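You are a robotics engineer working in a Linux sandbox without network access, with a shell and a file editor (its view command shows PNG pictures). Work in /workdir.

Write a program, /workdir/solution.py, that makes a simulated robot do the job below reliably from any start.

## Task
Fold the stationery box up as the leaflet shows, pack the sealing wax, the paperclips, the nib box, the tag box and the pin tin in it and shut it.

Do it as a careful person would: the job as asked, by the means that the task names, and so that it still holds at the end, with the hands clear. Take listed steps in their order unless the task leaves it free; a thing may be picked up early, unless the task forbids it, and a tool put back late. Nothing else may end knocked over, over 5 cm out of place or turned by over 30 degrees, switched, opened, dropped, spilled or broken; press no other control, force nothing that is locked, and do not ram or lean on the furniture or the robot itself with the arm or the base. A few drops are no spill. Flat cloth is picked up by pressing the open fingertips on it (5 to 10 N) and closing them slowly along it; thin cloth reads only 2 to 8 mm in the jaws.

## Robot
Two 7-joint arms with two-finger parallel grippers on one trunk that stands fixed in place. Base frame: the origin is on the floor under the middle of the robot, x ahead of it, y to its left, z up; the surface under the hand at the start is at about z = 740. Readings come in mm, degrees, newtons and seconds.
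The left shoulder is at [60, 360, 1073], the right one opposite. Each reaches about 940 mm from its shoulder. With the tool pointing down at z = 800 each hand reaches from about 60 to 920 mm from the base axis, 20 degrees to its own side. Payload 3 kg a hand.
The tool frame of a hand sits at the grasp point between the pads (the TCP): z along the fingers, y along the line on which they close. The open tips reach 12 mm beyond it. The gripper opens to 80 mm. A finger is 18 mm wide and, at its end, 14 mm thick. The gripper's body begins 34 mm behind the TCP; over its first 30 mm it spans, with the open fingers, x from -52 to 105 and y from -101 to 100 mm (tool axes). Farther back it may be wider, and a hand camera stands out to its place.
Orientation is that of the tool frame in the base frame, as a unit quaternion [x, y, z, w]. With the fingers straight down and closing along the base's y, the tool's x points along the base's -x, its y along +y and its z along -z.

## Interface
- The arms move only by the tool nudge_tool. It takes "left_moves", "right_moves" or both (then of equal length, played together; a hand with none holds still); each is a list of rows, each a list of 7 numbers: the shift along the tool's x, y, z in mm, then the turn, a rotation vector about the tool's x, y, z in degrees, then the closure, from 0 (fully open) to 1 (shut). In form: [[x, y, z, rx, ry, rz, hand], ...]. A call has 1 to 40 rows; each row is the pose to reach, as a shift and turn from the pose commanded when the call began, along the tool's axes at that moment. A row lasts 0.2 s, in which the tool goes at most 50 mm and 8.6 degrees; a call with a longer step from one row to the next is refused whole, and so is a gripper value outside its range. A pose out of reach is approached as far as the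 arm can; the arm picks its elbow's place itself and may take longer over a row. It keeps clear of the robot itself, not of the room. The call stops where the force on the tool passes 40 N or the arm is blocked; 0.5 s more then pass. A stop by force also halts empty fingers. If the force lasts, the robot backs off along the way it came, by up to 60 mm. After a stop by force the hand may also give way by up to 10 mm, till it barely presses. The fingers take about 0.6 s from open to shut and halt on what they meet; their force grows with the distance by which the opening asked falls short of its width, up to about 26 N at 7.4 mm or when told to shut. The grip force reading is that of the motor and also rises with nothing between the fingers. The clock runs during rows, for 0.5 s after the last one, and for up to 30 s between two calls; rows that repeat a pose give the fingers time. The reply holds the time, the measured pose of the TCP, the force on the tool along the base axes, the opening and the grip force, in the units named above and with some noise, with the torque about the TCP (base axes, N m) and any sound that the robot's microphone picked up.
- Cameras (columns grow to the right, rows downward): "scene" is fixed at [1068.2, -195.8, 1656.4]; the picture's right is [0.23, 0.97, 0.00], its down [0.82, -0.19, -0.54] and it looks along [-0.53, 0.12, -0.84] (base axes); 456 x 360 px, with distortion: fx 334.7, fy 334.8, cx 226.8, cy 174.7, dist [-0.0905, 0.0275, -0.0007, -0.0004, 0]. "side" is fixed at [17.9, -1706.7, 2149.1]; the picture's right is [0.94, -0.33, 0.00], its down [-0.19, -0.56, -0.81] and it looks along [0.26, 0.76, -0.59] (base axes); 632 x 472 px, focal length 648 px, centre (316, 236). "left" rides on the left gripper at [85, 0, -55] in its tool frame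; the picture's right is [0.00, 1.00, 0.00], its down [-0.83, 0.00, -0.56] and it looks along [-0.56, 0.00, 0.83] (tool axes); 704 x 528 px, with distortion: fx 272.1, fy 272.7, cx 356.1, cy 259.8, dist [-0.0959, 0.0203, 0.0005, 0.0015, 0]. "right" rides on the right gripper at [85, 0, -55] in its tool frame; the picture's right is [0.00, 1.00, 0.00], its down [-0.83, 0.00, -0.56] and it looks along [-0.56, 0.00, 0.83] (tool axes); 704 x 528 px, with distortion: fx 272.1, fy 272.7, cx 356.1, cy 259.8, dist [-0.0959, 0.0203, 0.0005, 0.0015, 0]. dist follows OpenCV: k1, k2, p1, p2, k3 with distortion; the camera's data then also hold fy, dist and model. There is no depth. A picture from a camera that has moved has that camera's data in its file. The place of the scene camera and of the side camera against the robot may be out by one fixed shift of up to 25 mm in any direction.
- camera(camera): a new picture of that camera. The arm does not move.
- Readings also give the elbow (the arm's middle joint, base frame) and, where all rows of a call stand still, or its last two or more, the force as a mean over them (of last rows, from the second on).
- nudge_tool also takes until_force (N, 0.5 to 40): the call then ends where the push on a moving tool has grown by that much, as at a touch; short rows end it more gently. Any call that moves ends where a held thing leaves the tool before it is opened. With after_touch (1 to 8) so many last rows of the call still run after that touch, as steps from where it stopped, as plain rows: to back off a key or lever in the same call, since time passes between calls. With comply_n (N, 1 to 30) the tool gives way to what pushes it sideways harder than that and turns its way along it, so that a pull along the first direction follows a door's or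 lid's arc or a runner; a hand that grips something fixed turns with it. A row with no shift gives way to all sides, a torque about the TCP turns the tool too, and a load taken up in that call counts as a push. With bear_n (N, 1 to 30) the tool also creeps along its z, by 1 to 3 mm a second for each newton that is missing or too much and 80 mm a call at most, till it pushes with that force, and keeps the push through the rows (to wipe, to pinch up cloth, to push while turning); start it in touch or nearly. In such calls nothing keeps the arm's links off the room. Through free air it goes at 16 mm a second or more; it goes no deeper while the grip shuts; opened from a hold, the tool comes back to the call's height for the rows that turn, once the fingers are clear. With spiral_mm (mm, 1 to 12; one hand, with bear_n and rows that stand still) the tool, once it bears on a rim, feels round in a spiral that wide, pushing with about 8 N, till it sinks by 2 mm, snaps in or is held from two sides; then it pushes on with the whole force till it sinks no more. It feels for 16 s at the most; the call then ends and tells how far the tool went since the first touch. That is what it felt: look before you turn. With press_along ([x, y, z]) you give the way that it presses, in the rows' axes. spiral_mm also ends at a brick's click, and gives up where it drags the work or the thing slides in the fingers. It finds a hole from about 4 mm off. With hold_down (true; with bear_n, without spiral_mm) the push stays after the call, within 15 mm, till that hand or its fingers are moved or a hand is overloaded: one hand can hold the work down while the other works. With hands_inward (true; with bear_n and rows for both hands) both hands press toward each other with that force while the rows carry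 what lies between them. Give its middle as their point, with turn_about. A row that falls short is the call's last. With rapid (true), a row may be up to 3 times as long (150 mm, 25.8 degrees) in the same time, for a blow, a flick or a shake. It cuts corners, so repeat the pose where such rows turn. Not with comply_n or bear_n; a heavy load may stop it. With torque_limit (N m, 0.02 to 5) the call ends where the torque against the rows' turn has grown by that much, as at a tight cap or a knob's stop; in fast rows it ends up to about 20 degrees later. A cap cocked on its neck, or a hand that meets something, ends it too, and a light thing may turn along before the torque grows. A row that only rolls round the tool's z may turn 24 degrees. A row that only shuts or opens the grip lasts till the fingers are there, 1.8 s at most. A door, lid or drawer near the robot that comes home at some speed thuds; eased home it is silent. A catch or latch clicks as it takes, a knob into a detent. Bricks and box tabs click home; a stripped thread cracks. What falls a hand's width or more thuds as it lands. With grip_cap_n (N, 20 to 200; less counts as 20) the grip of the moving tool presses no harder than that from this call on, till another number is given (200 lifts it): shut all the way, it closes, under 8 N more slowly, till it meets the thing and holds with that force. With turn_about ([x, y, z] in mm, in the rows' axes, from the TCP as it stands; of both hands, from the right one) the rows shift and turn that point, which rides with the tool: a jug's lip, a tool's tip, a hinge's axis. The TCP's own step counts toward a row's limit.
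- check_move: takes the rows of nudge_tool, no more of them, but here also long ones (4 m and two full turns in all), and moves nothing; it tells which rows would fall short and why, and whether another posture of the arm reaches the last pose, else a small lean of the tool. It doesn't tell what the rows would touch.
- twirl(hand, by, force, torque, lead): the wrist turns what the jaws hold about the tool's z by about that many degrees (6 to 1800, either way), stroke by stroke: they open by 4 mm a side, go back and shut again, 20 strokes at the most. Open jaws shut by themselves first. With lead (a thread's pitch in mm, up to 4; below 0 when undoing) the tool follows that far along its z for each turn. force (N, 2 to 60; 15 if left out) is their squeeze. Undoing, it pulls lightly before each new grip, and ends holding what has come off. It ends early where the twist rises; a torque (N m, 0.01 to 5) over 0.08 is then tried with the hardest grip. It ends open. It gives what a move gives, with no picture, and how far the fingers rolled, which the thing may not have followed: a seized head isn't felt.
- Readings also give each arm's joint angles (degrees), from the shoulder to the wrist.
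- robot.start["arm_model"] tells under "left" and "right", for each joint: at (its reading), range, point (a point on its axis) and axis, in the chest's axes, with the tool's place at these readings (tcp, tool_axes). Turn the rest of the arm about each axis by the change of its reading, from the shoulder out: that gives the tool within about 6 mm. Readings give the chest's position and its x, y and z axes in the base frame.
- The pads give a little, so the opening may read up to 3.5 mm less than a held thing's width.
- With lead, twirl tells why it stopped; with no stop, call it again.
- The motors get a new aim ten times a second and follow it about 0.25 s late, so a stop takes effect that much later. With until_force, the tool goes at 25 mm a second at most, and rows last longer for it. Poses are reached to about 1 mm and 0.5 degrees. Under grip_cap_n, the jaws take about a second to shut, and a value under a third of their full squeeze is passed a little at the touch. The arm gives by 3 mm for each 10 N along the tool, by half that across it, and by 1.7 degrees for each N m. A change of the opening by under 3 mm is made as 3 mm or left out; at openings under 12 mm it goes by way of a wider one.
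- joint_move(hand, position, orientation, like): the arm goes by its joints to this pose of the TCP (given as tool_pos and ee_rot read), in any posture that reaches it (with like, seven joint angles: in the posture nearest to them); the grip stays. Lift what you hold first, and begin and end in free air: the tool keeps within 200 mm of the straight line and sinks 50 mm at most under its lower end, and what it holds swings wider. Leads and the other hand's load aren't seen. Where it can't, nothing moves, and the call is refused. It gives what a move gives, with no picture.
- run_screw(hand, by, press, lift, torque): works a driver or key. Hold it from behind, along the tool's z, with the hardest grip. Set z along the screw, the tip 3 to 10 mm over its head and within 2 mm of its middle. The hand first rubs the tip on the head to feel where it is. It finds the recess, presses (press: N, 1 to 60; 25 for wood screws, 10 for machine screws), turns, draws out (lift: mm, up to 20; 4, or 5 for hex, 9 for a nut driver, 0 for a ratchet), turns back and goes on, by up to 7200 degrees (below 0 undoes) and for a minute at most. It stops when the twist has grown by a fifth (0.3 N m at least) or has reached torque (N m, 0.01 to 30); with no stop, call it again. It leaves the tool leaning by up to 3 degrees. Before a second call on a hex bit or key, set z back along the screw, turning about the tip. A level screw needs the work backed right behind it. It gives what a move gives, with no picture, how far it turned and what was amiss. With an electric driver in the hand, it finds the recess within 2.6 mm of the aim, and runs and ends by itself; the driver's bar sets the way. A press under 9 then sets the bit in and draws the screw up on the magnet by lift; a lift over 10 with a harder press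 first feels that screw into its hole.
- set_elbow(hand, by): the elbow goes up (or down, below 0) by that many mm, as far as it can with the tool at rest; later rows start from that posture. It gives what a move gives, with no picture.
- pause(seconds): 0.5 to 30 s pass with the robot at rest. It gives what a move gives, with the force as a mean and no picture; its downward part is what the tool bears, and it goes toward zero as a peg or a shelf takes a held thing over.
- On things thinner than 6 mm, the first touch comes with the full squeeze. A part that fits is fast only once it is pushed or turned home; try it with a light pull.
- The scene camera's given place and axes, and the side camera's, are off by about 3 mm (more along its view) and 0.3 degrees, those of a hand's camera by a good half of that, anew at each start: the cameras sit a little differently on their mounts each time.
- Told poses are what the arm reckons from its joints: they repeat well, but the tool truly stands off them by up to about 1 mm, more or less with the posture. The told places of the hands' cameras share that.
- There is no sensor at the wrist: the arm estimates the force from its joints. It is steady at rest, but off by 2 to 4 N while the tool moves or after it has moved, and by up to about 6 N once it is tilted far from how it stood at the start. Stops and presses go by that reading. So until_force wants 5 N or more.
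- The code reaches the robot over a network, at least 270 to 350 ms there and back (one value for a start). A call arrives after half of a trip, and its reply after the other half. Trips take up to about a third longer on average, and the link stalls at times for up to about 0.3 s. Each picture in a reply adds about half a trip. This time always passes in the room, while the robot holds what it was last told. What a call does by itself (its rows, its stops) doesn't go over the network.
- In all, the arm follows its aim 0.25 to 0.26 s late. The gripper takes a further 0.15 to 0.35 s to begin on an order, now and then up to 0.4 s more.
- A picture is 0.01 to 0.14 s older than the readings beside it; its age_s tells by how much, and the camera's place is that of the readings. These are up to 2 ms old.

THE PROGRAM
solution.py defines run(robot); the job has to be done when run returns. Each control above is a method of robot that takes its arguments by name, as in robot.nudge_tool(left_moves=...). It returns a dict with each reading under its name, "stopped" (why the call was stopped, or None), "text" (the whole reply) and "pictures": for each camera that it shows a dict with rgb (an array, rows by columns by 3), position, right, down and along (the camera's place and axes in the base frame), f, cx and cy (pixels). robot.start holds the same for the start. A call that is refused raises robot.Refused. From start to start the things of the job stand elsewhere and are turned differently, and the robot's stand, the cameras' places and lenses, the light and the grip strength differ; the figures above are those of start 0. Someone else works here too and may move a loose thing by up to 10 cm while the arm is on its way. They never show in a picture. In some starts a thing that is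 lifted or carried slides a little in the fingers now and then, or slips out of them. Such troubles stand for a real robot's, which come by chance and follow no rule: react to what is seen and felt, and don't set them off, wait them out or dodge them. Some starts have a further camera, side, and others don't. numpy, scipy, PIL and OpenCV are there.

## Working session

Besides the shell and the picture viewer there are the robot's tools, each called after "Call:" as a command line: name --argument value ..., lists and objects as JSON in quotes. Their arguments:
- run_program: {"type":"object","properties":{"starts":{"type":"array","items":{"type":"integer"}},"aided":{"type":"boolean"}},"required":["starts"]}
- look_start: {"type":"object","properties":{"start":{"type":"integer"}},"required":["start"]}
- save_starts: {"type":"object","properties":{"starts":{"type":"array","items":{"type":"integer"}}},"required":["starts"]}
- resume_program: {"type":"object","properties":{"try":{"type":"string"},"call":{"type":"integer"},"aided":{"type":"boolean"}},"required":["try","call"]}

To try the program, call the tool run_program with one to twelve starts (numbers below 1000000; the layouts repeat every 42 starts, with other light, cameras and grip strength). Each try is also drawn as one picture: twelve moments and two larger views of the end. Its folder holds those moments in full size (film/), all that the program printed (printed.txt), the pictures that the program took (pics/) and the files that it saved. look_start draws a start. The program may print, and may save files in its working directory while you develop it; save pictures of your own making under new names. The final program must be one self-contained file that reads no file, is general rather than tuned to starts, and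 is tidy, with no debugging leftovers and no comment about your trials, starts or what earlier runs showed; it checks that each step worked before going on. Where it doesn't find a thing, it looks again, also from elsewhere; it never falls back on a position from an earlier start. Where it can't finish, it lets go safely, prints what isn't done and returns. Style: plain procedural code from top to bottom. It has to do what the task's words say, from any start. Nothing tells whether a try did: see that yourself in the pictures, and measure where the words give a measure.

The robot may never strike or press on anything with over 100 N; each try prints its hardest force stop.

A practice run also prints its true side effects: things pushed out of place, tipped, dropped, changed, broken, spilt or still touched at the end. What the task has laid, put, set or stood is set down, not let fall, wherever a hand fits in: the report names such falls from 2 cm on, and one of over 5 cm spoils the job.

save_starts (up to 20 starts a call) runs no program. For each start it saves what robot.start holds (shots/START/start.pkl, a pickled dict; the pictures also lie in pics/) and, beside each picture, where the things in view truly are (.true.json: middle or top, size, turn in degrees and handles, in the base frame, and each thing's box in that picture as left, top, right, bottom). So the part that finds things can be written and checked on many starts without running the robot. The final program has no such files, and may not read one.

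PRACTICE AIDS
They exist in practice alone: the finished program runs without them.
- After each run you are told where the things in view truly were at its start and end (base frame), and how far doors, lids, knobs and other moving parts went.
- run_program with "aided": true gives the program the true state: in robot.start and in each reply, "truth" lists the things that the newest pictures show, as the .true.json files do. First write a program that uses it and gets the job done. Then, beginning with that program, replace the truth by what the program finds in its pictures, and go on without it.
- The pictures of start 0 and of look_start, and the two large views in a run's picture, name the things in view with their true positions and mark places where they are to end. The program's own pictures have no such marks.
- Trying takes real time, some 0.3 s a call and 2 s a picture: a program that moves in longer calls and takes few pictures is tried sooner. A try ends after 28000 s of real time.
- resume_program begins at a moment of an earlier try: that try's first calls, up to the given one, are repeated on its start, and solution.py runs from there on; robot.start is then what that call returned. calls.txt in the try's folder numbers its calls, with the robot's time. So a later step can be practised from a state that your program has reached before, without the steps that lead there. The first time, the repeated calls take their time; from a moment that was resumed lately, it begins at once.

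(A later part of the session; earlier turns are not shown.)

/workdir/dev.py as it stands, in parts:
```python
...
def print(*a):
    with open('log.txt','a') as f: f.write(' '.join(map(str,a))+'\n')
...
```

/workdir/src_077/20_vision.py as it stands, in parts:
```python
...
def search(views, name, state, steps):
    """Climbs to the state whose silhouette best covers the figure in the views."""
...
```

```bash
cd /workdir && python - <<'E'
import glob,re
import numpy as np
from collections import Counter,defaultdict
C=defaultdict(Counter)
for d in sorted(glob.glob('runs/*/log.txt'),key=lambda p:int(p.split('/')[1].split('_')[0])):
    n=int(d.split('/')[1].split('_')[0])
    if n<100: continue
    L=open(d).read().split('\n')
    for i,l in enumerate(L):
        if l.startswith('LOOK') and 'fold_up>lift_edge' in L[i-1] and i+4<len(L):
            m=re.search(r'(side[+-]|wing[+-]|flap)=(-?\d+)',l)
            f=re.findall(r'F\[([-\d ]+)\]',L[i+3]); g=re.findall(r'F\[([-\d ]+)\]',L[i+2])
            if m and f and g:
                F=np.array(f[0].split(),float)-np.array(g[0].split(),float)
                p=m.group(1)
                out=np.array([0,1,0]) if p=='flap' else np.array([1 if p[-1]=='+' else -1,0,0])
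                C[p.rstrip('+-')][int(F@out)]+=1
                if F@out>4:
                    print(d,l); print('\n'.join(x[:150] for x in L[i-5:i]+L[i+2:i+5]))
for k,c in C.items(): print(k,sorted(c.items()))
E
```

```text
runs/101_start241/log.txt LOOK 195 653.9 -74.8 -0.2 side+=13 ERR -0.5 -0.2 0.1 side+=0 0.7s
  189 350s lift_edge>reach_edge |r [159.2 -52.7 12.6] F[2 1 1] | 
  190 352s lift_edge>reach_edge |r [160.8 -52.6 4.2] F[1 1 2] | 
  191 355s fold_up>lift_edge |r [149.5 -54.9 5.0] F[16 -3 -1] | 653.6 -74.6 -0.3
  192 357s fold_up>lift_edge |r [139.8 -54.6 31.7] F[12 -1  0] | side+=35
  193 359s fold_up>lift_edge |r [156.1 -51.9 36.8] F[ 3 -1 -1] | side+=13
  197 364s fold_up>reach_edge |r [159.7 -52.3 4.2] F[2 0 0] | 
  198 366s fold_side>fold_up |r [152.1 -53.8 8.6] F[12  1  2] | side+=18
  199 372s fold_side>fold_up |r [73.4 -53.1 29.1] F[ 8  0 14] | side+=144 fe+=-18 be+=-18
runs/101_start241/log.txt LOOK 229 660.9 -73.8 0.9 side-=12 ERR 0.1 0.6 0.1 side-=1 0.5s
  223 425s lift_edge>reach_edge |r [-161.2 -53.0 14.8] F[ 2  0 -1] | 
  224 427s lift_edge>reach_edge |r [-159.3 -52.4 5.6] F[1 0 0] | 
  225 429s fold_up>lift_edge |r [-147.1 -54.1 5.6] F[-8 -4  2] | 659.8 -74.2 0.6
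  226 432s fold_up>lift_edge |r [-138.5 -54.6 30.6] F[-7 -4 -2] | side-=32
  227 433s fold_up>lift_edge |r [-154.6 -53.6 39.5] F[ 2 -1 -2] | side-=11
  231 438s fold_up>reach_edge |r [-159.8 -53.1 6.5] F[ 2  1 -2] | 
  232 440s fold_side>fold_up |r [-152.0 -52.8 6.9] F[-8 -2  0] | 
  233 446s fold_side>fold_up |r [-70.9 -52.0 26.7] F[-14  -2  19] | 661.6 -74.4 1.0 side-=147 fe-=-25 be-=-26
runs/101_start241/log.txt LOOK 488 672.6 -64.5 2.8 wing+=14 ERR -0.3 2.1 0.1 wing+=1 0.7s
  482 994s lift_edge>reach_edge |l [146.7 240.3 12.7] F[-1  1  1] | 
  483 996s lift_edge>reach_edge |l [147.0 240.9 4.0] F[-4 -1  6] | 
  484 998s fold_up>lift_edge |l [136.8 244.7 5.3] F[14  2  1] | 672.8 -66.8 2.9 wing+=2
  485 1001s fold_up>lift_edge |l [128.6 245.0 26.6] F[9 3 1] | wing+=35
  486 1003s fold_up>lift_edge |l [144.6 241.3 32.4] F[-1  0  2] | wing+=13
  490 1009s fold_up>reach_edge |l [146.8 240.4 3.9] F[-1 -1  2] | 
  491 1011s fold_wing>fold_up |l [138.8 240.9 7.2] F[10 -3  3] | wing+=18
  492 1017s fold_wing>fold_up |l [72.5 241.1 17.7] F[ 1 -1  5] | wing+=157
runs/101_start241/log.txt LOOK 523 675.2 -66.0 1.8 wing-=11 ERR -0.0 0.6 -0.3 wing-=1 0.6s
  517 1070s lift_edge>reach_edge |l [-147.5 240.8 13.9] F[-1  0  2] | 
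  518 1072s lift_edge>reach_edge |l [-147.6 240.8 5.6] F[-1 -1  1] | 
  519 1074s fold_up>lift_edge |l [-134.4 242.4 5.6] F[-13   2   7] | 675.0 -66.6 2.1
  520 1077s fold_up>lift_edge |l [-127.5 242.6 25.8] F[-10   4   1] | wing-=31
  521 1078s fold_up>lift_edge |l [-144.3 240.6 35.0] F[ 0 -1  2] | wing-=10
  525 1084s fold_up>reach_edge |l [-146.8 241.3 5.2] F[ 0 -1  1] | 
  526 1086s fold_wing>fold_up |l [-139.4 241.5 5.3] F[-14   2   2] | 
  527 1092s fold_wing>fold_up |l [-71.9 241.1 17.2] F[-5 -2  5] | wing-=160
runs/101_start241/log.txt LOOK 557 673.7 -65.8 1.7 flap=13 ERR -0.2 1.1 -0.1 flap=-1 0.4s
  551 1142s lift_edge>reach_edge |l [12.7 337.0 12.2] F[-2  0  0] | 
  552 1144s lift_edge>reach_edge |l [13.9 338.3 4.0] F[-2  0  0] | 
  553 1146s fold_up>lift_edge |l [14.2 331.9 4.2] F[-2 14  1] | 
  554 1149s fold_up>lift_edge |l [14.3 323.4 27.5] F[-1 10  0] | flap=37
  555 1151s fold_up>lift_edge |l [14.3 335.3 32.5] F[-1 -1 -1] | flap=14
  559 1156s fold_up>reach_edge |l [13.9 337.7 3.8] F[-1  1 -1] | 
  560 1158s fold_flap>fold_up |l [14.0 330.5 4.8] F[-3  9  2] | 
  561 1163s fold_flap>fold_up |l [14.1 271.3 27.2] F[-4  3  1] | flap=135
runs/101_start226/log.txt LOOK 172 605.8 -70.9 0.4 side+=14 ERR -1.6 0.7 0.1 side+=0 0.6s
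  166 288s lift_edge>reach_edge |r [160.1 -52.4 12.2] F[-1  1  2] | 
  167 290s lift_edge>reach_edge |r [159.6 -52.4 4.4] F[0 0 3] | 
  168 292s fold_up>lift_edge |r [149.8 -57.0 6.2] F[18 -3 -1] | 606.8 -71.8 0.0 side+=2
  169 295s fold_up>lift_edge |r [139.7 -57.0 32.9] F[10 -5  1] | side+=37
  170 297s fold_up>lift_edge |r [154.9 -52.7 37.7] F[-1  0  0] | side+=14
  174 302s fold_up>reach_edge |r [159.9 -52.6 4.3] F[ 0 -1  2] | 608.4 -71.6 0.3
  175 304s fold_side>fold_up |r [153.1 -53.1 8.6] F[11  1  3] | side+=19
  176 310s fold_side>fold_up |r [74.0 -52.3 28.2] F[10  1 14] | side+=145 fe+=-21 be+=-21
runs/101_start226/log.txt LOOK 206 611.6 -71.5 0.9 side-=9 ERR -1.0 0.5 -0.3 side-=0 0.5s
  200 360s lift_edge>reach_edge |r [-160.1 -52.9 14.5] F[-1  0  1] | 
  201 361s lift_edge>reach_edge |r [-159.7 -52.9 6.8] F[ 0 -1  2] | 
  202 364s fold_up>lift_edge |r [-147.6 -54.0 6.8] F[-12  -4   6] | 611.6 -71.6 1.0
  203 366s fold_up>lift_edge |r [-135.7 -52.9 33.4] F[-1  0 -1] | side-=8
  204 368s fold_up>lift_edge |r [-155.6 -53.8 40.5] F[0 0 0] | 
  208 373s fold_up>reach_edge |r [-159.4 -52.6 6.7] F[-1  0  2] | 
  209 375s fold_side>fold_up |r [-150.8 -52.7 7.1] F[-10  -2   2] | 613.2 -72.2 1.3
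  210 381s fold_side>fold_up |r [-70.0 -52.6 27.1] F[-10  -1  17] | side-=145 fe-=-21 be-=-21
runs/101_start226/log.txt LOOK 395 615.8 -68.6 2.6 wing+=14 ERR -0.9 0.0 -0.0 wing+=-0 0.5s
  389 779s lift_edge>reach_edge |l [146.3 240.5 12.7] F[ 0  0 -1] | 
  390 781s lift_edge>reach_edge |l [146.8 240.1 3.8] F[0 0 0] | 
  391 783s fold_up>lift_edge |l [137.8 244.9 6.3] F[18  5 -1] | 616.7 -68.6 2.6 wing+=3
  392 786s fold_up>lift_edge |l [129.0 244.8 28.5] F[11  6  2] | wing+=38
  393 787s fold_up>lift_edge |l [144.6 239.9 33.1] F[0 1 0] | wing+=15
  397 792s fold_up>reach_edge |l [147.2 240.5 4.0] F[1 1 0] | 
  398 794s fold_wing>fold_up |l [138.7 241.6 8.2] F[10  0  1] | wing+=19
  399 800s fold_wing>fold_up |l [71.6 240.0 18.2] F[-1  0  6] | wing+=157
runs/101_start226/log.txt LOOK 450 620.3 -70.2 1.3 wing-=2 ERR -0.3 -1.3 -0.5 wing-=2 0.5s
  444 891s lift_edge>reach_edge |l [-147.0 241.4 14.2] F[0 0 0] | 
  445 892s lift_edge>reach_edge |l [-146.7 240.7 5.7] F[2 2 2] | 
  446 895s fold_up>lift_edge |l [-136.7 242.1 5.7] F[-15   4   8] | 619.3 -68.4 2.1
  447 897s fold_up>lift_edge |l [-124.1 240.6 26.9] F[ 0  1 -1] | 
  448 899s fold_up>lift_edge |l [-143.7 240.5 33.8] F[ 1  1 -2] | 
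  452 904s fold_up>reach_edge |l [-147.7 240.0 5.3] F[1 1 2] | 
  453 906s fold_wing>fold_up |l [-140.3 241.9 5.6] F[-11   3   0] | 
  454 912s fold_wing>fold_up |l [-72.2 240.0 18.3] F[-1 -2  6] | wing-=158
runs/101_start226/log.txt LOOK 484 620.3 -68.6 1.4 flap=13 ERR 0.9 -0.5 0.3 flap=0 0.5s
  478 962s lift_edge>reach_edge |l [12.5 338.5 12.7] F[ 2  1 -1] | 
  479 963s lift_edge>reach_edge |l [13.6 338.0 3.9] F[1 0 0] | 
  480 965s fold_up>lift_edge |l [14.3 331.0 3.9] F[ 1 14  0] | 
  481 968s fold_up>lift_edge |l [14.2 322.8 26.1] F[ 2 11  2] | flap=35
  482 969s fold_up>lift_edge |l [13.8 334.3 32.9] F[1 0 0] | flap=13
  486 974s fold_up>reach_edge |l [13.1 338.2 4.3] F[-1  0  0] | 
  487 976s fold_flap>fold_up |l [13.4 329.9 5.3] F[-1  8  1] | 
  488 981s fold_flap>fold_up |l [14.4 270.9 27.6] F[2 4 3] | flap=133
runs/101_start229/log.txt LOOK 117 561.4 73.2 -176.8 side-=12 ERR 0.2 0.4 0.3 side-=-1 0.6s
  111 215s lift_edge>reach_edge |l [-159.4 -52.4 12.4] F[ 1 -1  0] | 
  112 217s lift_edge>reach_edge |l [-160.0 -52.3 3.4] F[0 0 2] | 
  113 220s fold_up>lift_edge |l [-149.2 -55.7 4.3] F[-13  -3   0] | 561.0 72.8 -177.1
  114 222s fold_up>lift_edge |l [-139.4 -55.7 31.2] F[-10  -4   0] | side-=36
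  115 225s fold_up>lift_edge |l [-155.7 -52.3 36.9] F[ 2 -1 -1] | side-=13
  119 231s fold_up>reach_edge |l [-160.0 -52.4 3.8] F[ 0 -1  1] | 
  120 232s fold_side>fold_up |l [-152.1 -52.8 7.0] F[-8  1  1] | side-=16
  121 238s fold_side>fold_up |l [-73.1 -52.6 28.1] F[-6 -2 17] | side-=143 fe-=-17 be-=-17
runs/101_start229/log.txt LOOK 141 569.4 73.1 -178.4 side+=11 ERR 1.0 0.3 -0.2 side+=-0 0.4s
  135 275s lift_edge>reach_edge |l [161.0 -52.7 13.7] F[1 0 0] | 
  136 277s lift_edge>reach_edge |l [160.2 -52.9 5.4] F[ 1 -1  1] | 
  137 279s fold_up>lift_edge |l [148.4 -54.9 5.1] F[13 -4  4] | 567.2 72.8 -178.1
  138 282s fold_up>lift_edge |l [139.5 -55.0 30.8] F[ 9 -4 -1] | side+=32
  139 283s fold_up>lift_edge |l [154.6 -54.0 39.0] F[ 0 -1  0] | side+=11
  143 289s fold_up>reach_edge |l [159.7 -53.2 6.0] F[0 0 1] | 
  144 291s fold_side>fold_up |l [151.9 -52.3 6.8] F[11 -1  1] | 569.6 73.2 -178.9 side+=14
  145 297s fold_side>fold_up |l [70.7 -52.0 26.4] F[13  0 18] | side+=147 fe+=-25 be+=-25
runs/106_start169/log.txt LOOK 183 598.9 73.4 180.0 side-=10 ERR -0.3 1.6 -0.0 side-=-1 0.6s
  177 336s lift_edge>reach_edge |l [-159.9 -53.1 2.8] F[7 1 3] | 
  178 338s fold_up>lift_edge |l [-151.7 -53.9 2.9] F[-5  0  0] | 
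  179 339s fold_up>lift_edge |l [-151.6 -54.0 2.9] F[-4  0  1] | 599.4 71.2 179.5
  180 342s fold_up>lift_edge |l [-142.4 -55.2 28.7] F[-6 -1 -1] | side-=33
  181 343s fold_up>lift_edge |l [-155.8 -52.6 35.3] F[2 0 2] | side-=11
  185 349s fold_up>reach_edge |l [-159.9 -52.7 2.8] F[0 1 0] | 
  186 350s fold_side>fold_up |l [-152.0 -53.8 5.7] F[-8  0  0] | side-=15
  187 356s fold_side>fold_up |l [-72.6 -53.6 28.0] F[-5  1 13] | side-=143 fe-=-16 be-=-16
runs/106_start169/log.txt LOOK 207 603.6 72.0 178.8 side+=12 ERR 0.8 0.4 -0.4 side+=0 0.5s
  201 393s lift_edge>reach_edge |l [159.6 -52.8 4.7] F[2 0 0] | 
  202 395s fold_up>lift_edge |l [153.8 -52.8 4.7] F[16 -1  3] | 
  203 396s fold_up>lift_edge |l [153.8 -52.8 4.7] F[18 -1  3] | 
  204 399s fold_up>lift_edge |l [141.7 -54.1 31.0] F[ 7 -2 -2] | 602.8 71.6 179.2 side+=34
  205 400s fold_up>lift_edge |l [155.3 -53.2 38.7] F[ 1  1 -1] | side+=12
  209 406s fold_up>reach_edge |l [159.8 -53.8 4.4] F[1 0 0] | 
  210 407s fold_side>fold_up |l [151.9 -53.3 6.0] F[10 -1  1] | side+=14
  211 414s fold_side>fold_up |l [70.6 -53.1 26.1] F[13 -3 13] | 604.4 72.2 178.9 side+=146 fe+=-25 be+=-25
runs/106_start169/log.txt LOOK 320 604.7 69.4 178.3 wing-=12 ERR -1.7 -0.4 0.1 wing-=-1 0.6s
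  314 692s lift_edge>reach_edge |r [-146.6 240.3 3.9] F[ 0  0 -1] | 
  315 694s fold_up>lift_edge |r [-139.3 242.8 5.3] F[-11   2  -2] | wing-=2
  316 696s fold_up>lift_edge |r [-139.3 242.8 5.3] F[-11   2  -2] | 
  317 698s fold_up>lift_edge |r [-131.4 243.5 26.5] F[-9  3 -2] | 606.4 69.9 178.3 wing-=35
  318 700s fold_up>lift_edge |r [-144.1 239.9 32.7] F[ 2  0 -2] | wing-=13
  322 705s fold_up>reach_edge |r [-147.6 240.3 3.5] F[0 1 0] | 
  323 707s fold_wing>fold_up |r [-139.9 241.6 7.2] F[-11  -1   0] | wing-=18
  324 713s fold_wing>fold_up |r [-73.0 241.0 17.2] F[-1  0  3] | wing-=158
runs/106_start169/log.txt LOOK 344 608.3 69.3 179.0 wing+=7 ERR -1.4 0.4 0.2 wing+=-0 0.6s
  338 748s lift_edge>reach_edge |r [146.9 240.4 5.5] F[ 1  0 -2] | 
  339 750s fold_up>lift_edge |r [136.9 242.1 5.0] F[ 7  2 -1] | 
  340 752s fold_up>lift_edge |r [135.7 242.1 5.2] F[14  5  3] | 608.3 69.4 178.5
  341 755s fold_up>lift_edge |r [128.0 241.8 25.3] F[ 9  3 -4] | wing+=27
  342 756s fold_up>lift_edge |r [144.3 240.7 34.2] F[ 0  0 -3] | wing+=7
  346 761s fold_up>reach_edge |r [147.9 241.3 5.4] F[ 0  0 -2] | 
  347 763s fold_wing>fold_up |r [139.1 241.1 5.3] F[9 1 0] | 
  348 769s fold_wing>fold_up |r [71.1 241.2 18.7] F[1 0 3] | wing+=156
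runs/106_start169/log.txt LOOK 368 608.9 68.9 179.7 flap=10 ERR -0.4 -0.5 -0.0 flap=-1 0.4s
  362 806s lift_edge>reach_edge |r [-13.7 338.2 3.7] F[2 1 4] | 
  363 808s fold_up>lift_edge |r [-14.4 331.4 3.4] F[ 0 12  4] | 
  364 809s fold_up>lift_edge |r [-14.7 331.3 3.4] F[ 0 12  4] | 
  365 812s fold_up>lift_edge |r [-14.5 323.6 25.0] F[-1 11  0] | flap=33
  366 813s fold_up>lift_edge |r [-13.8 335.5 31.7] F[ 1  0 -1] | flap=12
  370 818s fold_up>reach_edge |r [-13.6 337.6 3.7] F[ 0 -1  1] | 
  371 820s fold_flap>fold_up |r [-14.1 329.9 4.5] F[0 8 0] | flap=14
  372 825s fold_flap>fold_up |r [-14.0 270.8 27.4] F[-1  3  0] | flap=133
runs/106_start126/log.txt LOOK 134 549.1 -71.5 2.0 side+=12 ERR -1.3 0.9 0.0 side+=-0 0.7s
  128 231s lift_edge>reach_edge |r [160.4 -52.6 3.8] F[2 0 4] | 
  129 233s fold_up>lift_edge |r [151.4 -54.5 4.1] F[10  1  2] | 
  130 234s fold_up>lift_edge |r [150.1 -55.3 5.1] F[13 -2  1] | 550.6 -72.4 1.9
  131 236s fold_up>lift_edge |r [140.7 -55.6 31.3] F[ 9 -3 -1] | side+=35
  132 238s fold_up>lift_edge |r [155.4 -52.9 37.7] F[-1  0  0] | side+=12
  136 243s fold_up>reach_edge |r [160.0 -52.7 3.8] F[-1  0  5] | 
  137 245s fold_side>fold_up |r [152.5 -53.8 7.6] F[10  1  2] | side+=17
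  138 251s fold_side>fold_up |r [74.2 -52.8 27.8] F[ 9  0 16] | side+=144 fe+=-18 be+=-18
runs/106_start126/log.txt LOOK 158 554.1 -72.0 2.5 side-=11 ERR -0.7 0.4 -0.2 side-=0 0.5s
  152 286s lift_edge>reach_edge |r [-160.0 -52.7 5.8] F[0 1 2] | 
  153 288s fold_up>lift_edge |r [-150.6 -53.7 5.8] F[-10  -2   7] | 553.0 -72.2 2.3
  154 289s fold_up>lift_edge |r [-149.9 -54.1 5.5] F[-11  -2   7] | 
  155 291s fold_up>lift_edge |r [-140.9 -53.8 31.4] F[-8 -3 -1] | 554.8 -72.4 2.7 side-=32
  156 292s fold_up>lift_edge |r [-155.1 -53.0 38.8] F[2 1 0] | side-=11
  160 298s fold_up>reach_edge |r [-160.3 -53.4 5.9] F[0 0 2] | 
  161 299s fold_side>fold_up |r [-151.5 -53.6 6.9] F[-8  0  2] | 
  162 305s fold_side>fold_up |r [-71.4 -52.2 25.9] F[-12  -1  18] | side-=146 fe-=-24 be-=-24
runs/106_start126/log.txt LOOK 271 559.5 -70.5 3.5 wing+=13 ERR 0.5 0.4 -0.0 wing+=1 0.5s
  265 571s lift_edge>reach_edge |l [146.8 240.5 3.7] F[-1  1 -1] | 
  266 573s fold_up>lift_edge |l [138.6 242.0 4.5] F[10  2 -1] | 558.7 -71.3 3.3
  267 574s fold_up>lift_edge |l [138.6 242.0 4.5] F[10  2 -1] | 
  268 577s fold_up>lift_edge |l [130.6 242.6 26.7] F[7 4 0] | wing+=35
  269 578s fold_up>lift_edge |l [143.5 240.4 32.8] F[-2  1  0] | wing+=12
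  273 584s fold_up>reach_edge |l [147.0 241.0 3.4] F[-3  2  5] | 
  274 586s fold_wing>fold_up |l [138.4 241.4 4.9] F[7 0 2] | wing+=15
  275 592s fold_wing>fold_up |l [72.1 240.6 15.8] F[0 0 4] | wing+=160
runs/106_start126/log.txt LOOK 295 561.1 -70.3 3.0 wing-=10 ERR -0.1 0.3 0.2 wing-=3 0.6s
  289 627s lift_edge>reach_edge |l [-147.9 240.6 5.2] F[-3  1  1] | 
  290 629s fold_up>lift_edge |l [-138.2 241.2 5.1] F[-13   2   5] | 
  291 630s fold_up>lift_edge |l [-138.1 241.3 5.1] F[-15   2   6] | 
  292 633s fold_up>lift_edge |l [-130.0 241.2 25.7] F[-8  3 -2] | 561.2 -70.6 2.7 wing-=27
  293 634s fold_up>lift_edge |l [-144.6 240.6 34.0] F[-1  0  0] | wing-=7
  297 639s fold_up>reach_edge |l [-147.0 241.3 5.2] F[-3  0  4] | 
  298 641s fold_wing>fold_up |l [-139.2 241.6 5.3] F[-13   2   4] | 
  299 647s fold_wing>fold_up |l [-70.4 241.6 19.0] F[-1 -1  6] | wing-=156
runs/106_start126/log.txt LOOK 319 560.4 -71.6 1.9 flap=11 ERR -0.4 -0.3 -0.2 flap=-0 0.4s
  313 682s lift_edge>reach_edge |l [13.8 337.8 3.8] F[-1  0  3] | 
  314 683s fold_up>lift_edge |l [13.9 331.0 3.6] F[-2 14  4] | 
  315 685s fold_up>lift_edge |l [13.9 330.9 3.6] F[-2 14  4] | 
  316 687s fold_up>lift_edge |l [13.6 323.3 25.2] F[-2 12  1] | flap=33
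  317 688s fold_up>lift_edge |l [13.3 334.6 32.8] F[-2  0 -1] | flap=11
  321 694s fold_up>reach_edge |l [13.6 338.3 3.7] F[-2  0  3] | 
  322 695s fold_flap>fold_up |l [13.4 330.6 4.0] F[-1 10  0] | 
  323 700s fold_flap>fold_up |l [13.1 270.8 26.4] F[-3  4  4] | flap=136
runs/106_start256/log.txt LOOK 114 562.1 -72.5 -2.6 side+=14 ERR -0.5 -1.5 -0.2 side+=1 0.7s
  108 202s lift_edge>reach_edge |r [159.9 -52.6 3.7] F[ 1 -2  6] | 
  109 204s fold_up>lift_edge |r [152.0 -54.9 4.5] F[10 -2  3] | 
< truncated lines 202-2619 >
...side>fold_up |r [-70.3 -52.9 26.6] F[-14  -2  17] | side-=146 fe-=-23 be-=-23
runs/116_start329/log.txt LOOK 350 556.4 -72.7 2.5 wing+=11 ERR -0.3 -0.0 -0.0 wing+=-1 0.6s
  344 807s lift_edge>reach_edge |l [146.9 240.3 4.3] F[ 2 -1  2] | 
  345 810s fold_up>lift_edge |l [138.8 241.2 4.8] F[11  1 -1] | 555.8 -73.3 2.1
  346 811s fold_up>lift_edge |l [138.1 242.1 5.0] F[14  2  0] | 
  347 813s fold_up>lift_edge |l [130.3 242.7 27.0] F[11  3 -1] | wing+=35
  348 815s fold_up>lift_edge |l [143.3 240.2 32.2] F[ 0 -2  0] | wing+=13
  352 820s fold_up>reach_edge |l [146.7 241.2 4.3] F[2 0 1] | 
  353 822s fold_wing>fold_up |l [138.7 241.0 8.5] F[ 9 -2 -1] | wing+=18
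  354 828s fold_wing>fold_up |l [72.0 240.8 18.3] F[1 0 7] | wing+=157
runs/116_start329/log.txt LOOK 374 558.9 -71.9 1.5 wing-=10 ERR -0.2 -0.0 -0.2 wing-=3 0.6s
  368 864s lift_edge>reach_edge |l [-147.2 240.7 6.1] F[4 0 0] | 
  369 866s fold_up>lift_edge |l [-137.1 241.6 6.0] F[-3  0  0] | 
  370 868s fold_up>lift_edge |l [-135.5 242.2 6.2] F[-5  1  1] | 
  371 870s fold_up>lift_edge |l [-128.6 242.2 26.3] F[-5  3 -4] | 559.1 -71.9 1.7 wing-=26
  372 872s fold_up>lift_edge |l [-144.3 241.2 35.0] F[ 2 -1 -3] | wing-=7
  376 877s fold_up>reach_edge |l [-147.1 240.1 5.9] F[ 3 -3  2] | 
  377 879s fold_wing>fold_up |l [-138.9 240.9 6.8] F[-8 -1 -1] | 
  378 885s fold_wing>fold_up |l [-71.2 239.9 18.7] F[ 2 -1  4] | wing-=158
runs/116_start329/log.txt LOOK 398 558.6 -72.7 1.2 flap=12 ERR 0.2 -0.5 0.1 flap=-0 0.5s
  392 921s lift_edge>reach_edge |l [13.5 338.0 4.1] F[1 2 2] | 
  393 924s fold_up>lift_edge |l [12.7 331.2 4.1] F[-1 13  5] | flap=1
  394 925s fold_up>lift_edge |l [12.7 331.1 4.1] F[ 0 14  4] | 
  395 927s fold_up>lift_edge |l [13.2 322.9 26.5] F[ 0 13  1] | flap=34
  396 929s fold_up>lift_edge |l [13.0 333.9 32.9] F[ 0  0 -1] | flap=12
  400 934s fold_up>reach_edge |l [13.2 338.1 4.3] F[1 0 3] | 
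  401 936s fold_flap>fold_up |l [13.5 330.2 5.3] F[0 8 0] | 
  402 941s fold_flap>fold_up |l [13.3 270.5 27.5] F[-1  4  3] | flap=135
runs/116_start415/log.txt LOOK 105 570.9 -71.9 -2.7 side+=13 ERR -0.1 -1.5 0.1 side+=1 0.7s
  99 188s lift_edge>reach_edge |r [160.5 -52.7 3.8] F[0 1 0] | 
  100 190s fold_up>lift_edge |r [151.3 -53.9 3.9] F[10  1 -1] | 
  101 192s fold_up>lift_edge |r [151.0 -54.3 4.2] F[12  0 -1] | 571.2 -70.2 -2.9
  102 194s fold_up>lift_edge |r [142.1 -55.0 30.5] F[ 9 -3 -1] | side+=34
  103 196s fold_up>lift_edge |r [155.8 -52.9 36.4] F[ 0  0 -1] | side+=12
  107 201s fold_up>reach_edge |r [160.4 -52.8 3.7] F[2 0 1] | 
  108 203s fold_side>fold_up |r [152.1 -54.1 7.5] F[11  1  2] | side+=16
  109 209s fold_side>fold_up |r [73.9 -53.1 27.5] F[ 8 -1 15] | side+=143 fe+=-17 be+=-17
runs/116_start415/log.txt LOOK 129 576.4 -71.5 -1.6 side-=11 ERR 0.8 -0.7 0.2 side-=0 0.6s
  123 246s lift_edge>reach_edge |r [-160.3 -53.6 6.1] F[ 2  1 -1] | 
  124 248s fold_up>lift_edge |r [-150.9 -54.2 5.4] F[-7 -2  1] | 574.0 -70.6 -2.1
  125 249s fold_up>lift_edge |r [-149.7 -54.5 5.4] F[-8 -2  2] | 
  126 252s fold_up>lift_edge |r [-141.0 -54.6 31.0] F[-6 -1 -1] | 575.6 -70.8 -1.8 side-=32
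  127 253s fold_up>lift_edge |r [-154.7 -53.7 38.8] F[ 2  2 -2] | side-=11
  131 259s fold_up>reach_edge |r [-160.2 -53.5 5.8] F[2 2 0] | 
  132 260s fold_side>fold_up |r [-152.2 -53.5 7.0] F[-8 -2  0] | 
  133 267s fold_side>fold_up |r [-70.6 -52.1 26.2] F[-10   1  16] | side-=147 fe-=-26 be-=-26
runs/116_start415/log.txt LOOK 289 581.8 -67.2 -0.6 wing+=12 ERR -0.8 -0.1 -0.1 wing+=-1 0.5s
  283 687s lift_edge>reach_edge |l [147.5 240.4 3.8] F[-1 -1  2] | 
  284 690s fold_up>lift_edge |l [139.7 242.1 5.3] F[10  1  1] | wing+=2
  285 691s fold_up>lift_edge |l [139.7 242.1 5.3] F[10  2  1] | 
  286 694s fold_up>lift_edge |l [131.7 243.3 26.9] F[ 7  3 -2] | 582.6 -67.1 -0.5 wing+=34
  287 695s fold_up>lift_edge |l [144.5 240.6 33.0] F[ 0 -1  1] | wing+=12
  291 701s fold_up>reach_edge |l [147.4 240.0 3.9] F[-1 -2  3] | 
  292 703s fold_wing>fold_up |l [140.3 241.3 6.8] F[10 -1  2] | wing+=16
  293 709s fold_wing>fold_up |l [73.2 240.3 16.5] F[1 1 2] | wing+=160
runs/116_start415/log.txt LOOK 312 585.0 -66.6 -1.2 wing-=8 ERR -0.6 0.3 -0.1 wing-=1 0.6s
  306 744s lift_edge>reach_edge |l [-146.8 241.0 6.5] F[ 1 -2  1] | 
  307 747s fold_up>lift_edge |l [-136.7 241.8 6.6] F[-6  2  2] | 584.3 -66.9 -0.6
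  308 748s fold_up>lift_edge |l [-134.7 242.0 6.5] F[-8  4  3] | 
  309 751s fold_up>lift_edge |l [-128.3 242.3 26.7] F[-9  0 -1] | wing-=26
  310 752s fold_up>lift_edge |l [-144.0 241.0 35.4] F[ 1 -1 -1] | wing-=7
  314 758s fold_up>reach_edge |l [-146.4 241.2 5.8] F[0 0 0] | 
  315 760s fold_wing>fold_up |l [-139.1 240.5 6.5] F[-10  -2   0] | 
  316 766s fold_wing>fold_up |l [-71.5 240.4 18.3] F[-2 -1  4] | wing-=158
runs/116_start415/log.txt LOOK 336 585.0 -67.2 -1.5 flap=11 ERR 0.3 0.2 0.1 flap=-1 0.4s
  330 801s lift_edge>reach_edge |l [14.0 337.6 4.0] F[-3 -2  5] | 
  331 804s fold_up>lift_edge |l [13.4 330.9 3.8] F[-2 10  4] | 
  332 805s fold_up>lift_edge |l [13.4 330.9 3.8] F[-2 10  4] | 
  333 808s fold_up>lift_edge |l [13.5 322.9 26.1] F[0 7 1] | flap=34
  334 809s fold_up>lift_edge |l [13.4 335.0 33.1] F[ 0 -2  1] | flap=12
  338 815s fold_up>reach_edge |l [13.2 338.1 3.9] F[-1 -1  3] | 
  339 816s fold_flap>fold_up |l [13.2 329.9 5.0] F[2 6 1] | flap=14
  340 822s fold_flap>fold_up |l [13.2 270.2 28.3] F[-1  1  1] | flap=134
runs/116_start403/log.txt LOOK 144 565.3 -74.0 0.2 side+=12 ERR 0.1 -2.8 0.2 side+=-1 0.6s
  138 269s lift_edge>reach_edge |r [160.5 -53.3 3.9] F[ 1 -1  0] | 
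  139 271s fold_up>lift_edge |r [150.5 -53.7 3.8] F[6 0 0] | 565.6 -70.4 0.3
  140 272s fold_up>lift_edge |r [149.1 -54.7 5.3] F[11 -2  0] | side+=2
  141 275s fold_up>lift_edge |r [139.4 -55.3 31.4] F[ 7 -1 -1] | side+=35
  142 276s fold_up>lift_edge |r [155.7 -53.0 37.1] F[0 1 0] | side+=13
  146 282s fold_up>reach_edge |r [159.9 -52.7 3.8] F[0 0 1] | 
  147 283s fold_side>fold_up |r [151.7 -54.0 7.1] F[10  0  2] | side+=15
  148 289s fold_side>fold_up |r [72.8 -54.5 27.7] F[ 3 -3 16] | side+=144 fe+=-17 be+=-17
runs/116_start403/log.txt LOOK 168 569.5 -72.7 0.9 side-=13 ERR -0.7 -0.9 0.2 side-=2 0.7s
  162 325s lift_edge>reach_edge |r [-159.8 -53.3 6.4] F[ 0 -1  0] | 
  163 327s fold_up>lift_edge |r [-149.4 -54.4 6.6] F[-5 -3  0] | 567.6 -72.0 0.5
  164 328s fold_up>lift_edge |r [-147.1 -54.7 6.5] F[-9 -4  2] | 569.8 -71.8 0.6
  165 331s fold_up>lift_edge |r [-138.5 -54.4 32.5] F[-6 -2 -1] | side-=32
  166 332s fold_up>lift_edge |r [-154.7 -53.4 40.1] F[0 1 0] | side-=11
  170 338s fold_up>reach_edge |r [-160.2 -52.4 6.1] F[0 1 0] | 
  171 340s fold_side>fold_up |r [-151.4 -52.7 7.2] F[-8 -1  2] | 
  172 346s fold_side>fold_up |r [-71.3 -51.9 26.0] F[-11   1  17] | 571.4 -72.2 1.1 side-=146 fe-=-23 be-=-23
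runs/116_start403/log.txt LOOK 327 575.1 -69.4 1.5 wing+=10 ERR 0.3 0.0 0.0 wing+=-1 0.6s
  321 756s lift_edge>reach_edge |l [147.1 240.8 3.9] F[ 1  1 -1] | 
  322 759s fold_up>lift_edge |l [138.7 242.2 4.8] F[12  4 -2] | 
  323 760s fold_up>lift_edge |l [138.7 242.2 4.8] F[12  4 -2] | 
  324 763s fold_up>lift_edge |l [131.2 243.0 26.1] F[ 6  4 -1] | wing+=33
  325 764s fold_up>lift_edge |l [144.4 240.5 32.5] F[-1  0  0] | wing+=11
  329 769s fold_up>reach_edge |l [147.5 240.7 3.8] F[-2  1  1] | 
  330 771s fold_wing>fold_up |l [138.6 241.3 6.7] F[ 8  1 -1] | 574.8 -69.1 1.7 wing+=16
  331 777s fold_wing>fold_up |l [72.6 240.6 18.5] F[0 3 4] | wing+=155
runs/116_start403/log.txt LOOK 351 575.8 -69.4 1.0 wing-=11 ERR -1.0 -0.0 0.2 wing-=3 0.7s
  345 812s lift_edge>reach_edge |l [-146.9 241.9 5.7] F[ 0  1 -2] | 
  346 815s fold_up>lift_edge |l [-137.0 242.5 6.4] F[-5  3  0] | 
  347 816s fold_up>lift_edge |l [-134.3 243.4 6.3] F[-9  4  0] | 576.4 -69.1 1.1
  348 819s fold_up>lift_edge |l [-127.6 243.0 27.0] F[-9  4 -3] | wing-=28
  349 820s fold_up>lift_edge |l [-144.1 241.8 34.9] F[-1  0 -3] | wing-=8
  353 825s fold_up>reach_edge |l [-146.8 240.5 6.0] F[-2  1 -1] | 
  354 827s fold_wing>fold_up |l [-138.2 240.9 6.3] F[-10   1   0] | 
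  355 833s fold_wing>fold_up |l [-71.0 240.6 18.6] F[-3  1  3] | wing-=157
runs/116_start403/log.txt LOOK 375 577.3 -69.8 1.4 flap=13 ERR 1.3 -0.6 0.1 flap=0 0.5s
  369 868s lift_edge>reach_edge |l [13.2 338.5 3.5] F[-2  2 -2] | 
  370 871s fold_up>lift_edge |l [13.8 331.2 3.7] F[-1 11  1] | 
  371 872s fold_up>lift_edge |l [13.8 331.2 3.6] F[-1 14  2] | 
  372 874s fold_up>lift_edge |l [13.4 323.0 26.0] F[ 0 13  1] | flap=34
  373 876s fold_up>lift_edge |l [13.1 335.9 32.2] F[ 0  2 -1] | flap=12
  377 882s fold_up>reach_edge |l [13.2 337.9 3.6] F[-3  2  4] | 
  378 884s fold_flap>fold_up |l [14.5 331.0 3.9] F[-2 11  1] | 
  379 889s fold_flap>fold_up |l [14.1 270.9 26.5] F[ 1  5 -1] | flap=136
runs/118_start442/log.txt LOOK 192 630.4 -70.4 -5.2 side-=10 0.5s
  186 360s lift_edge>reach_edge |r [-159.6 -53.5 6.2] F[-1  2  0] | 
  187 362s fold_up>lift_edge |r [-149.7 -53.3 6.3] F[-7 -3  2] | 
  188 364s fold_up>lift_edge |r [-148.3 -53.9 6.2] F[-10  -2   6] | 
  189 366s fold_up>lift_edge |r [-138.7 -53.9 31.9] F[-8 -3 -1] | 
  190 368s fold_up>lift_edge |r [-154.9 -53.6 39.6] F[-1  0  0] | 
  194 373s fold_up>reach_edge |r [-160.2 -53.1 6.6] F[0 1 2] | 
  195 375s fold_side>fold_up |r [-153.2 -52.7 7.2] F[-9 -4  1] | 
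  196 381s fold_side>fold_up |r [-71.6 -52.3 26.6] F[-14  -2  17] | 
runs/118_start442/log.txt LOOK 353 631.5 -66.3 -4.4 wing+=10 0.6s
  347 796s lift_edge>reach_edge |l [147.2 240.4 4.4] F[-1  0  3] | 
  348 799s fold_up>lift_edge |l [139.5 242.6 5.5] F[13  1  0] | 
  349 800s fold_up>lift_edge |l [139.5 242.7 5.5] F[13  1  0] | 
  350 803s fold_up>lift_edge |l [131.3 243.1 27.1] F[8 3 0] | 
  351 805s fold_up>lift_edge |l [144.5 240.7 31.8] F[0 0 2] | 
  355 810s fold_up>reach_edge |l [147.0 240.6 4.2] F[0 1 6] | 
  356 812s fold_wing>fold_up |l [139.3 241.0 7.7] F[15 -1  3] | 
  357 818s fold_wing>fold_up |l [72.1 240.2 15.9] F[3 0 4] | 
runs/118_start442/log.txt LOOK 377 634.1 -65.6 -5.1 wing-=7 0.6s
  371 854s lift_edge>reach_edge |l [-147.0 241.1 6.6] F[0 0 1] | 
  372 856s fold_up>lift_edge |l [-136.6 241.9 6.7] F[-8  3  2] | 
  373 858s fold_up>lift_edge |l [-135.6 241.9 6.6] F[-10   5   3] | 
  374 860s fold_up>lift_edge |l [-129.6 242.3 26.2] F[-10   4  -4] | 
  375 862s fold_up>lift_edge |l [-142.9 241.5 35.5] F[ 1  0 -1] | 
  379 867s fold_up>reach_edge |l [-147.1 241.2 6.9] F[-1 -1  2] | 
  380 868s fold_wing>fold_up |l [-138.2 240.8 7.1] F[-10   2   2] | 
  381 874s fold_wing>fold_up |l [-70.3 241.2 19.8] F[-2 -1  7] | 
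runs/118_start442/log.txt LOOK 401 633.3 -65.2 -6.0 flap=9 0.4s
  395 910s lift_edge>reach_edge |l [13.8 338.1 4.4] F[1 1 2] | 
  396 912s fold_up>lift_edge |l [13.7 331.8 4.2] F[-1 13  3] | 
  397 914s fold_up>lift_edge |l [13.7 331.8 4.2] F[-1 12  3] | 
  398 916s fold_up>lift_edge |l [13.5 323.9 26.3] F[ 2 10  1] | 
  399 918s fold_up>lift_edge |l [14.0 335.4 32.8] F[ 0 -1  1] | 
  403 923s fold_up>reach_edge |l [13.1 337.6 4.3] F[0 0 3] | 
  404 925s fold_flap>fold_up |l [13.6 330.8 5.2] F[-1  8  2] | 
  405 930s fold_flap>fold_up |l [13.5 270.5 27.1] F[0 4 3] | 
runs/118_start460/log.txt LOOK 169 625.4 -72.1 3.4 side+=12 0.8s
  163 320s lift_edge>reach_edge |r [160.2 -52.5 4.0] F[1 0 0] | 
  164 322s fold_up>lift_edge |r [150.0 -53.8 4.2] F[10 -2 -1] | 
  165 323s fold_up>lift_edge |r [149.9 -53.8 4.9] F[11 -2 -1] | 
  166 326s fold_up>lift_edge |r [140.3 -54.5 31.2] F[ 8 -3 -3] | 
  167 328s fold_up>lift_edge |r [156.6 -52.5 37.3] F[1 0 0] | 
  171 333s fold_up>reach_edge |r [159.4 -53.2 4.2] F[2 0 1] | 
  172 335s fold_side>fold_up |r [152.1 -54.6 8.6] F[13 -2  1] | 
  173 341s fold_side>fold_up |r [73.1 -53.5 27.9] F[10  0 14] | 
runs/118_start460/log.txt LOOK 193 631.8 -74.4 3.8 side-=1 0.6s
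  187 377s lift_edge>reach_edge |r [-160.3 -52.1 6.4] F[ 2 -1  0] | 
  188 379s fold_up>lift_edge |r [-150.4 -53.2 6.6] F[-6 -2  2] | 
  189 381s fold_up>lift_edge |r [-149.2 -53.4 6.5] F[-7 -2  3] | 
  190 383s fold_up>lift_edge |r [-138.0 -52.1 33.0] F[ 2 -1  0] | 
  191 384s fold_up>lift_edge |r [-155.1 -53.0 39.8] F[ 2  0 -3] | 
  195 390s fold_up>reach_edge |r [-160.5 -52.9 6.0] F[ 1 -1  0] | 
  196 392s fold_side>fold_up |r [-152.5 -53.2 6.2] F[-8 -4 -1] | 
  197 398s fold_side>fold_up |r [-70.8 -52.4 26.0] F[-12   1  16] | 
runs/118_start460/log.txt LOOK 353 637.2 -73.7 4.3 wing+=10 0.6s
  347 812s lift_edge>reach_edge |l [147.4 240.8 4.6] F[-3  0  2] | 
  348 815s fold_up>lift_edge |l [138.9 242.5 5.7] F[10  0  1] | 
  349 816s fold_up>lift_edge |l [138.9 242.5 5.7] F[9 0 1] | 
  350 818s fold_up>lift_edge |l [131.4 243.3 26.7] F[ 6  5 -2] | 
  351 820s fold_up>lift_edge |l [144.7 240.7 33.8] F[ 0  1 -1] | 
  355 825s fold_up>reach_edge |l [147.4 241.0 4.7] F[-1 -1  2] | 
  356 827s fold_wing>fold_up |l [139.1 240.9 7.0] F[11 -1  2] | 
  357 833s fold_wing>fold_up |l [72.7 241.7 17.3] F[0 0 2] | 
runs/118_start460/log.txt LOOK 377 639.9 -73.7 3.6 wing-=4 0.8s
  371 869s lift_edge>reach_edge |l [-147.0 241.0 6.6] F[ 0  0 -2] | 
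  372 871s fold_up>lift_edge |l [-137.2 241.8 6.7] F[-8  1 -1] | 
  373 872s fold_up>lift_edge |l [-136.1 241.9 6.6] F[-11   4   0] | 
  374 875s fold_up>lift_edge |l [-125.5 241.0 28.6] F[-1  0 -2] | 
  375 876s fold_up>lift_edge |l [-143.0 241.5 34.9] F[ 0  1 -1] | 
  379 882s fold_up>reach_edge |l [-146.9 241.5 7.4] F[-1  0 -1] | 
  380 883s fold_wing>fold_up |l [-139.9 241.1 7.5] F[-12   3   3] | 
  381 889s fold_wing>fold_up |l [-71.6 240.7 17.0] F[ 0 -1 -2] | 
runs/118_start460/log.txt LOOK 401 640.6 -74.0 3.0 wing-=11 0.8s
  395 928s lift_edge>reach_edge |l [-146.3 241.1 7.1] F[-2 -1 -2] | 
  396 930s fold_up>lift_edge |l [-137.6 242.0 6.9] F[-9  3  0] | 
  397 932s fold_up>lift_edge |l [-135.4 242.9 6.4] F[-9  5 -2] | 
  398 934s fold_up>lift_edge |l [-128.2 242.8 27.4] F[-8  4 -2] | 
  399 936s fold_up>lift_edge |l [-143.4 241.2 35.5] F[ 0  0 -2] | 
  403 941s fold_up>reach_edge |l [-147.6 240.8 6.8] F[-1  0  1] | 
  404 943s fold_wing>fold_up |l [-139.7 241.0 7.4] F[-10   2   0] | 
  405 949s fold_wing>fold_up |l [-72.7 240.3 17.7] F[-6  4  1] | 
runs/118_start460/log.txt LOOK 425 638.3 -73.1 3.2 flap=13 0.5s
  419 985s lift_edge>reach_edge |l [14.0 338.8 4.4] F[-1  0  0] | 
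  420 987s fold_up>lift_edge |l [13.8 332.4 4.3] F[-1 13 -1] | 
  421 988s fold_up>lift_edge |l [13.8 332.4 4.3] F[-1 13 -1] | 
  422 991s fold_up>lift_edge |l [14.9 323.8 26.7] F[-1  9 -1] | 
  423 992s fold_up>lift_edge |l [13.8 335.4 33.6] F[-2  2 -1] | 
  427 997s fold_up>reach_edge |l [13.5 337.5 4.2] F[-1 -1  1] | 
  428 999s fold_flap>fold_up |l [13.8 330.7 5.0] F[-1  8  2] | 
  429 1004s fold_flap>fold_up |l [13.9 270.2 27.1] F[-1  4  0] | 
side [(1, 1), (4, 2), (6, 2), (7, 1), (8, 15), (9, 30), (10, 34), (11, 29), (12, 9), (13, 5), (14, 1), (15, 2), (16, 1)]
wing [(5, 1), (6, 1), (7, 4), (8, 12), (9, 9), (10, 19), (11, 33), (12, 25), (13, 11), (14, 6), (15, 2)]
flap [(5, 1), (6, 1), (7, 6), (8, 13), (9, 11), (10, 15), (11, 10), (12, 2), (13, 3)]
```

```bash
cd /workdir && cat tl.py | head -60; cat runs/117_start442/pics/637_right.json
```

```text
"""replays the box looks of runs offline"""
import time,sys,re
from data import *
exec(''.join(open(f).read() for f in sorted(glob.glob('src/*.py'))))
def short(k): return {'front ear+':'fe+','front ear-':'fe-','back ear+':'be+','back ear-':'be-'}.get(k,k)
def fmt(s): return ' '.join(f'{short(k)}={v:.0f}' if k not in('x','y','yaw','z') else f'{v:.1f}' for k,v in s.items())
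def looks(pattern,kind='box'):
    for d in sorted(glob.glob('runs/'+pattern)):
        fs=sorted([f for f in hand_pics(d) if '/000' not in f],key=lambda f:int(f.split('/')[-1].split('_')[0]))
        if not glob.glob(d+'/pics/000*'): fs=fs[1:]
        for L in pickle.load(open(d+'/looks.pkl','rb')):
            if L['kind']!=kind: continue
            if '081' in d and 311<L['n']<480: L['pics']=([L['pics'][0]-1]+L['pics'])[:3 if kind=='box' else 2]
            job.table_tint=L['tint']; job.mount=L['mount']; L['files']=[fs[k] for k in L['pics']]; L['dir']=d
            yield L
def width_at(d,n,hand):
    w=80
    for l in open(d+'/log.txt'):
        m=re.match(r'  (\d+) \d+s',l)
        if m and int(m[1])>n: break
        m=m and re.search(r'\|'+hand[0]+r' \[[^]]*\] F\[[^]]*\]( w(\d+))?',l)
        if m: w=float(m[2] or 0)
    return w
MOUNT=np.array([[0,1,0],[-.829,0,-.559],[-.559,0,.829]])
def pose_of(c,w):
    A=np.array([c[k] for k in('right','down','along')]).T@MOUNT; return Pose(c['position']-A@[84,-.8,-55],A,w)
def view_of(L,f):
    h=f.split('_')[-1][:-4]; c=pic(f); w=L['widths'][L['files'].index(f)] if 'widths' in L else width_at(L['dir'],L['n'],h); v=make_view(h,c,pose_of(c,w)); v.pose=pose_of(c,w); return v
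def views_of(L): return [view_of(L,f) for f in L['files']]
def mosaic(ims,name='pics/m11.png',n=2,scale=1):
    ims=[cv2.resize(i,None,fx=scale,fy=scale,interpolation=cv2.INTER_AREA) for i in ims]; ims+=[0*ims[0]]*(-len(ims)%n); cv2.imwrite(name,np.vstack([np.hstack(ims[i:i+n]) for i in range(0,len(ims),n)]))
def draw(L,views,name,state):
    o=[]
    for f,v in zip(L['files'],views):
        c=pic(f); im=cv2.undistort(c['rgb'],v.lens,c['dist'])[...,::-1].copy()
        seen,parts=parts_in_front(v,solids_of(name,state))
        for p in parts: cv2.polylines(im,[cv2.convexHull(np.int32(pixels_of(v,p@seen).round()))],True,(255,0,255))
        cv2.drawContours(im,cv2.findContours(np.uint8(~v.clear),1,1)[0],-1,(0,255,255))
        o.append(im)
    return o

PAINT={'table':(120,120,0),'box':(60,130,190),'sealing wax':(0,0,255),'paperclips':(0,255,0),'nib box':(0,255,255),'tag box':(255,0,0),'pin tin':(255,0,255),'bare':(200,200,200)}
def painted(v):
    im=np.full(v.shape+(3,),255,np.uint8); im[~v.clear]=90
    for n,m in v.colours.items(): im[m]=PAINT[n]
    return im
def tstate(t,name): return dict(x=t['centre'][0],y=t['centre'][1],z=t['centre'][2]-TABLE,yaw=t['yaw'],pitch=0,bank=0)
np.set_printoptions(suppress=True,linewidth=200,formatter={'float_kind':lambda x:f'{x:.1f}'})
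if __name__=='__main__':
    only=list(map(int,sys.argv[2:])); ims=[]
    for L in looks(sys.argv[1]):
        if only and L['n'] not in only: continue
        job.box=dict(L['before']); views=views_of(L); t=time.time()
        try: measure_box(views,L['expected'])
        except Trouble as e: print(e)
        st=L['true']; keys=['x','y','yaw',*(L['expected'] or {})]
        ev=[abs((job.box.get(k,0)-st[k]+180)%360-180)/{'x':1.5,'y':1.5,'yaw':.8}.get(k,6) for k in keys if k in st]
        if only or max(ev+[0])>1: print(L['dir'][5:],L['n'],len(views),fmt({k:job.box.get(k,0) for k in keys[3:]}),'ERR',fmt({k:(job.box.get(k,0)-st[k]+180)%360-180 for k in keys if k in st}),f'{time.time()-t:.1f}s')
        if only: ims+=draw(L,views,'box',job.box)
    if ims:
{"position": [605.9, -323.0, 843.6], "right": [-0.9956, 0.0934, -0.0011], "down": [0.0423, 0.4612, 0.8862], "along": [0.0832, 0.8823, -0.4631], "f": 272.1, "cx": 356.1, "cy": 259.8, "fy": 272.7, "dist": [-0.0959, 0.0203, 0.0005, 0.0015, 0], "model": "radial", "age_s": 0.03}
```

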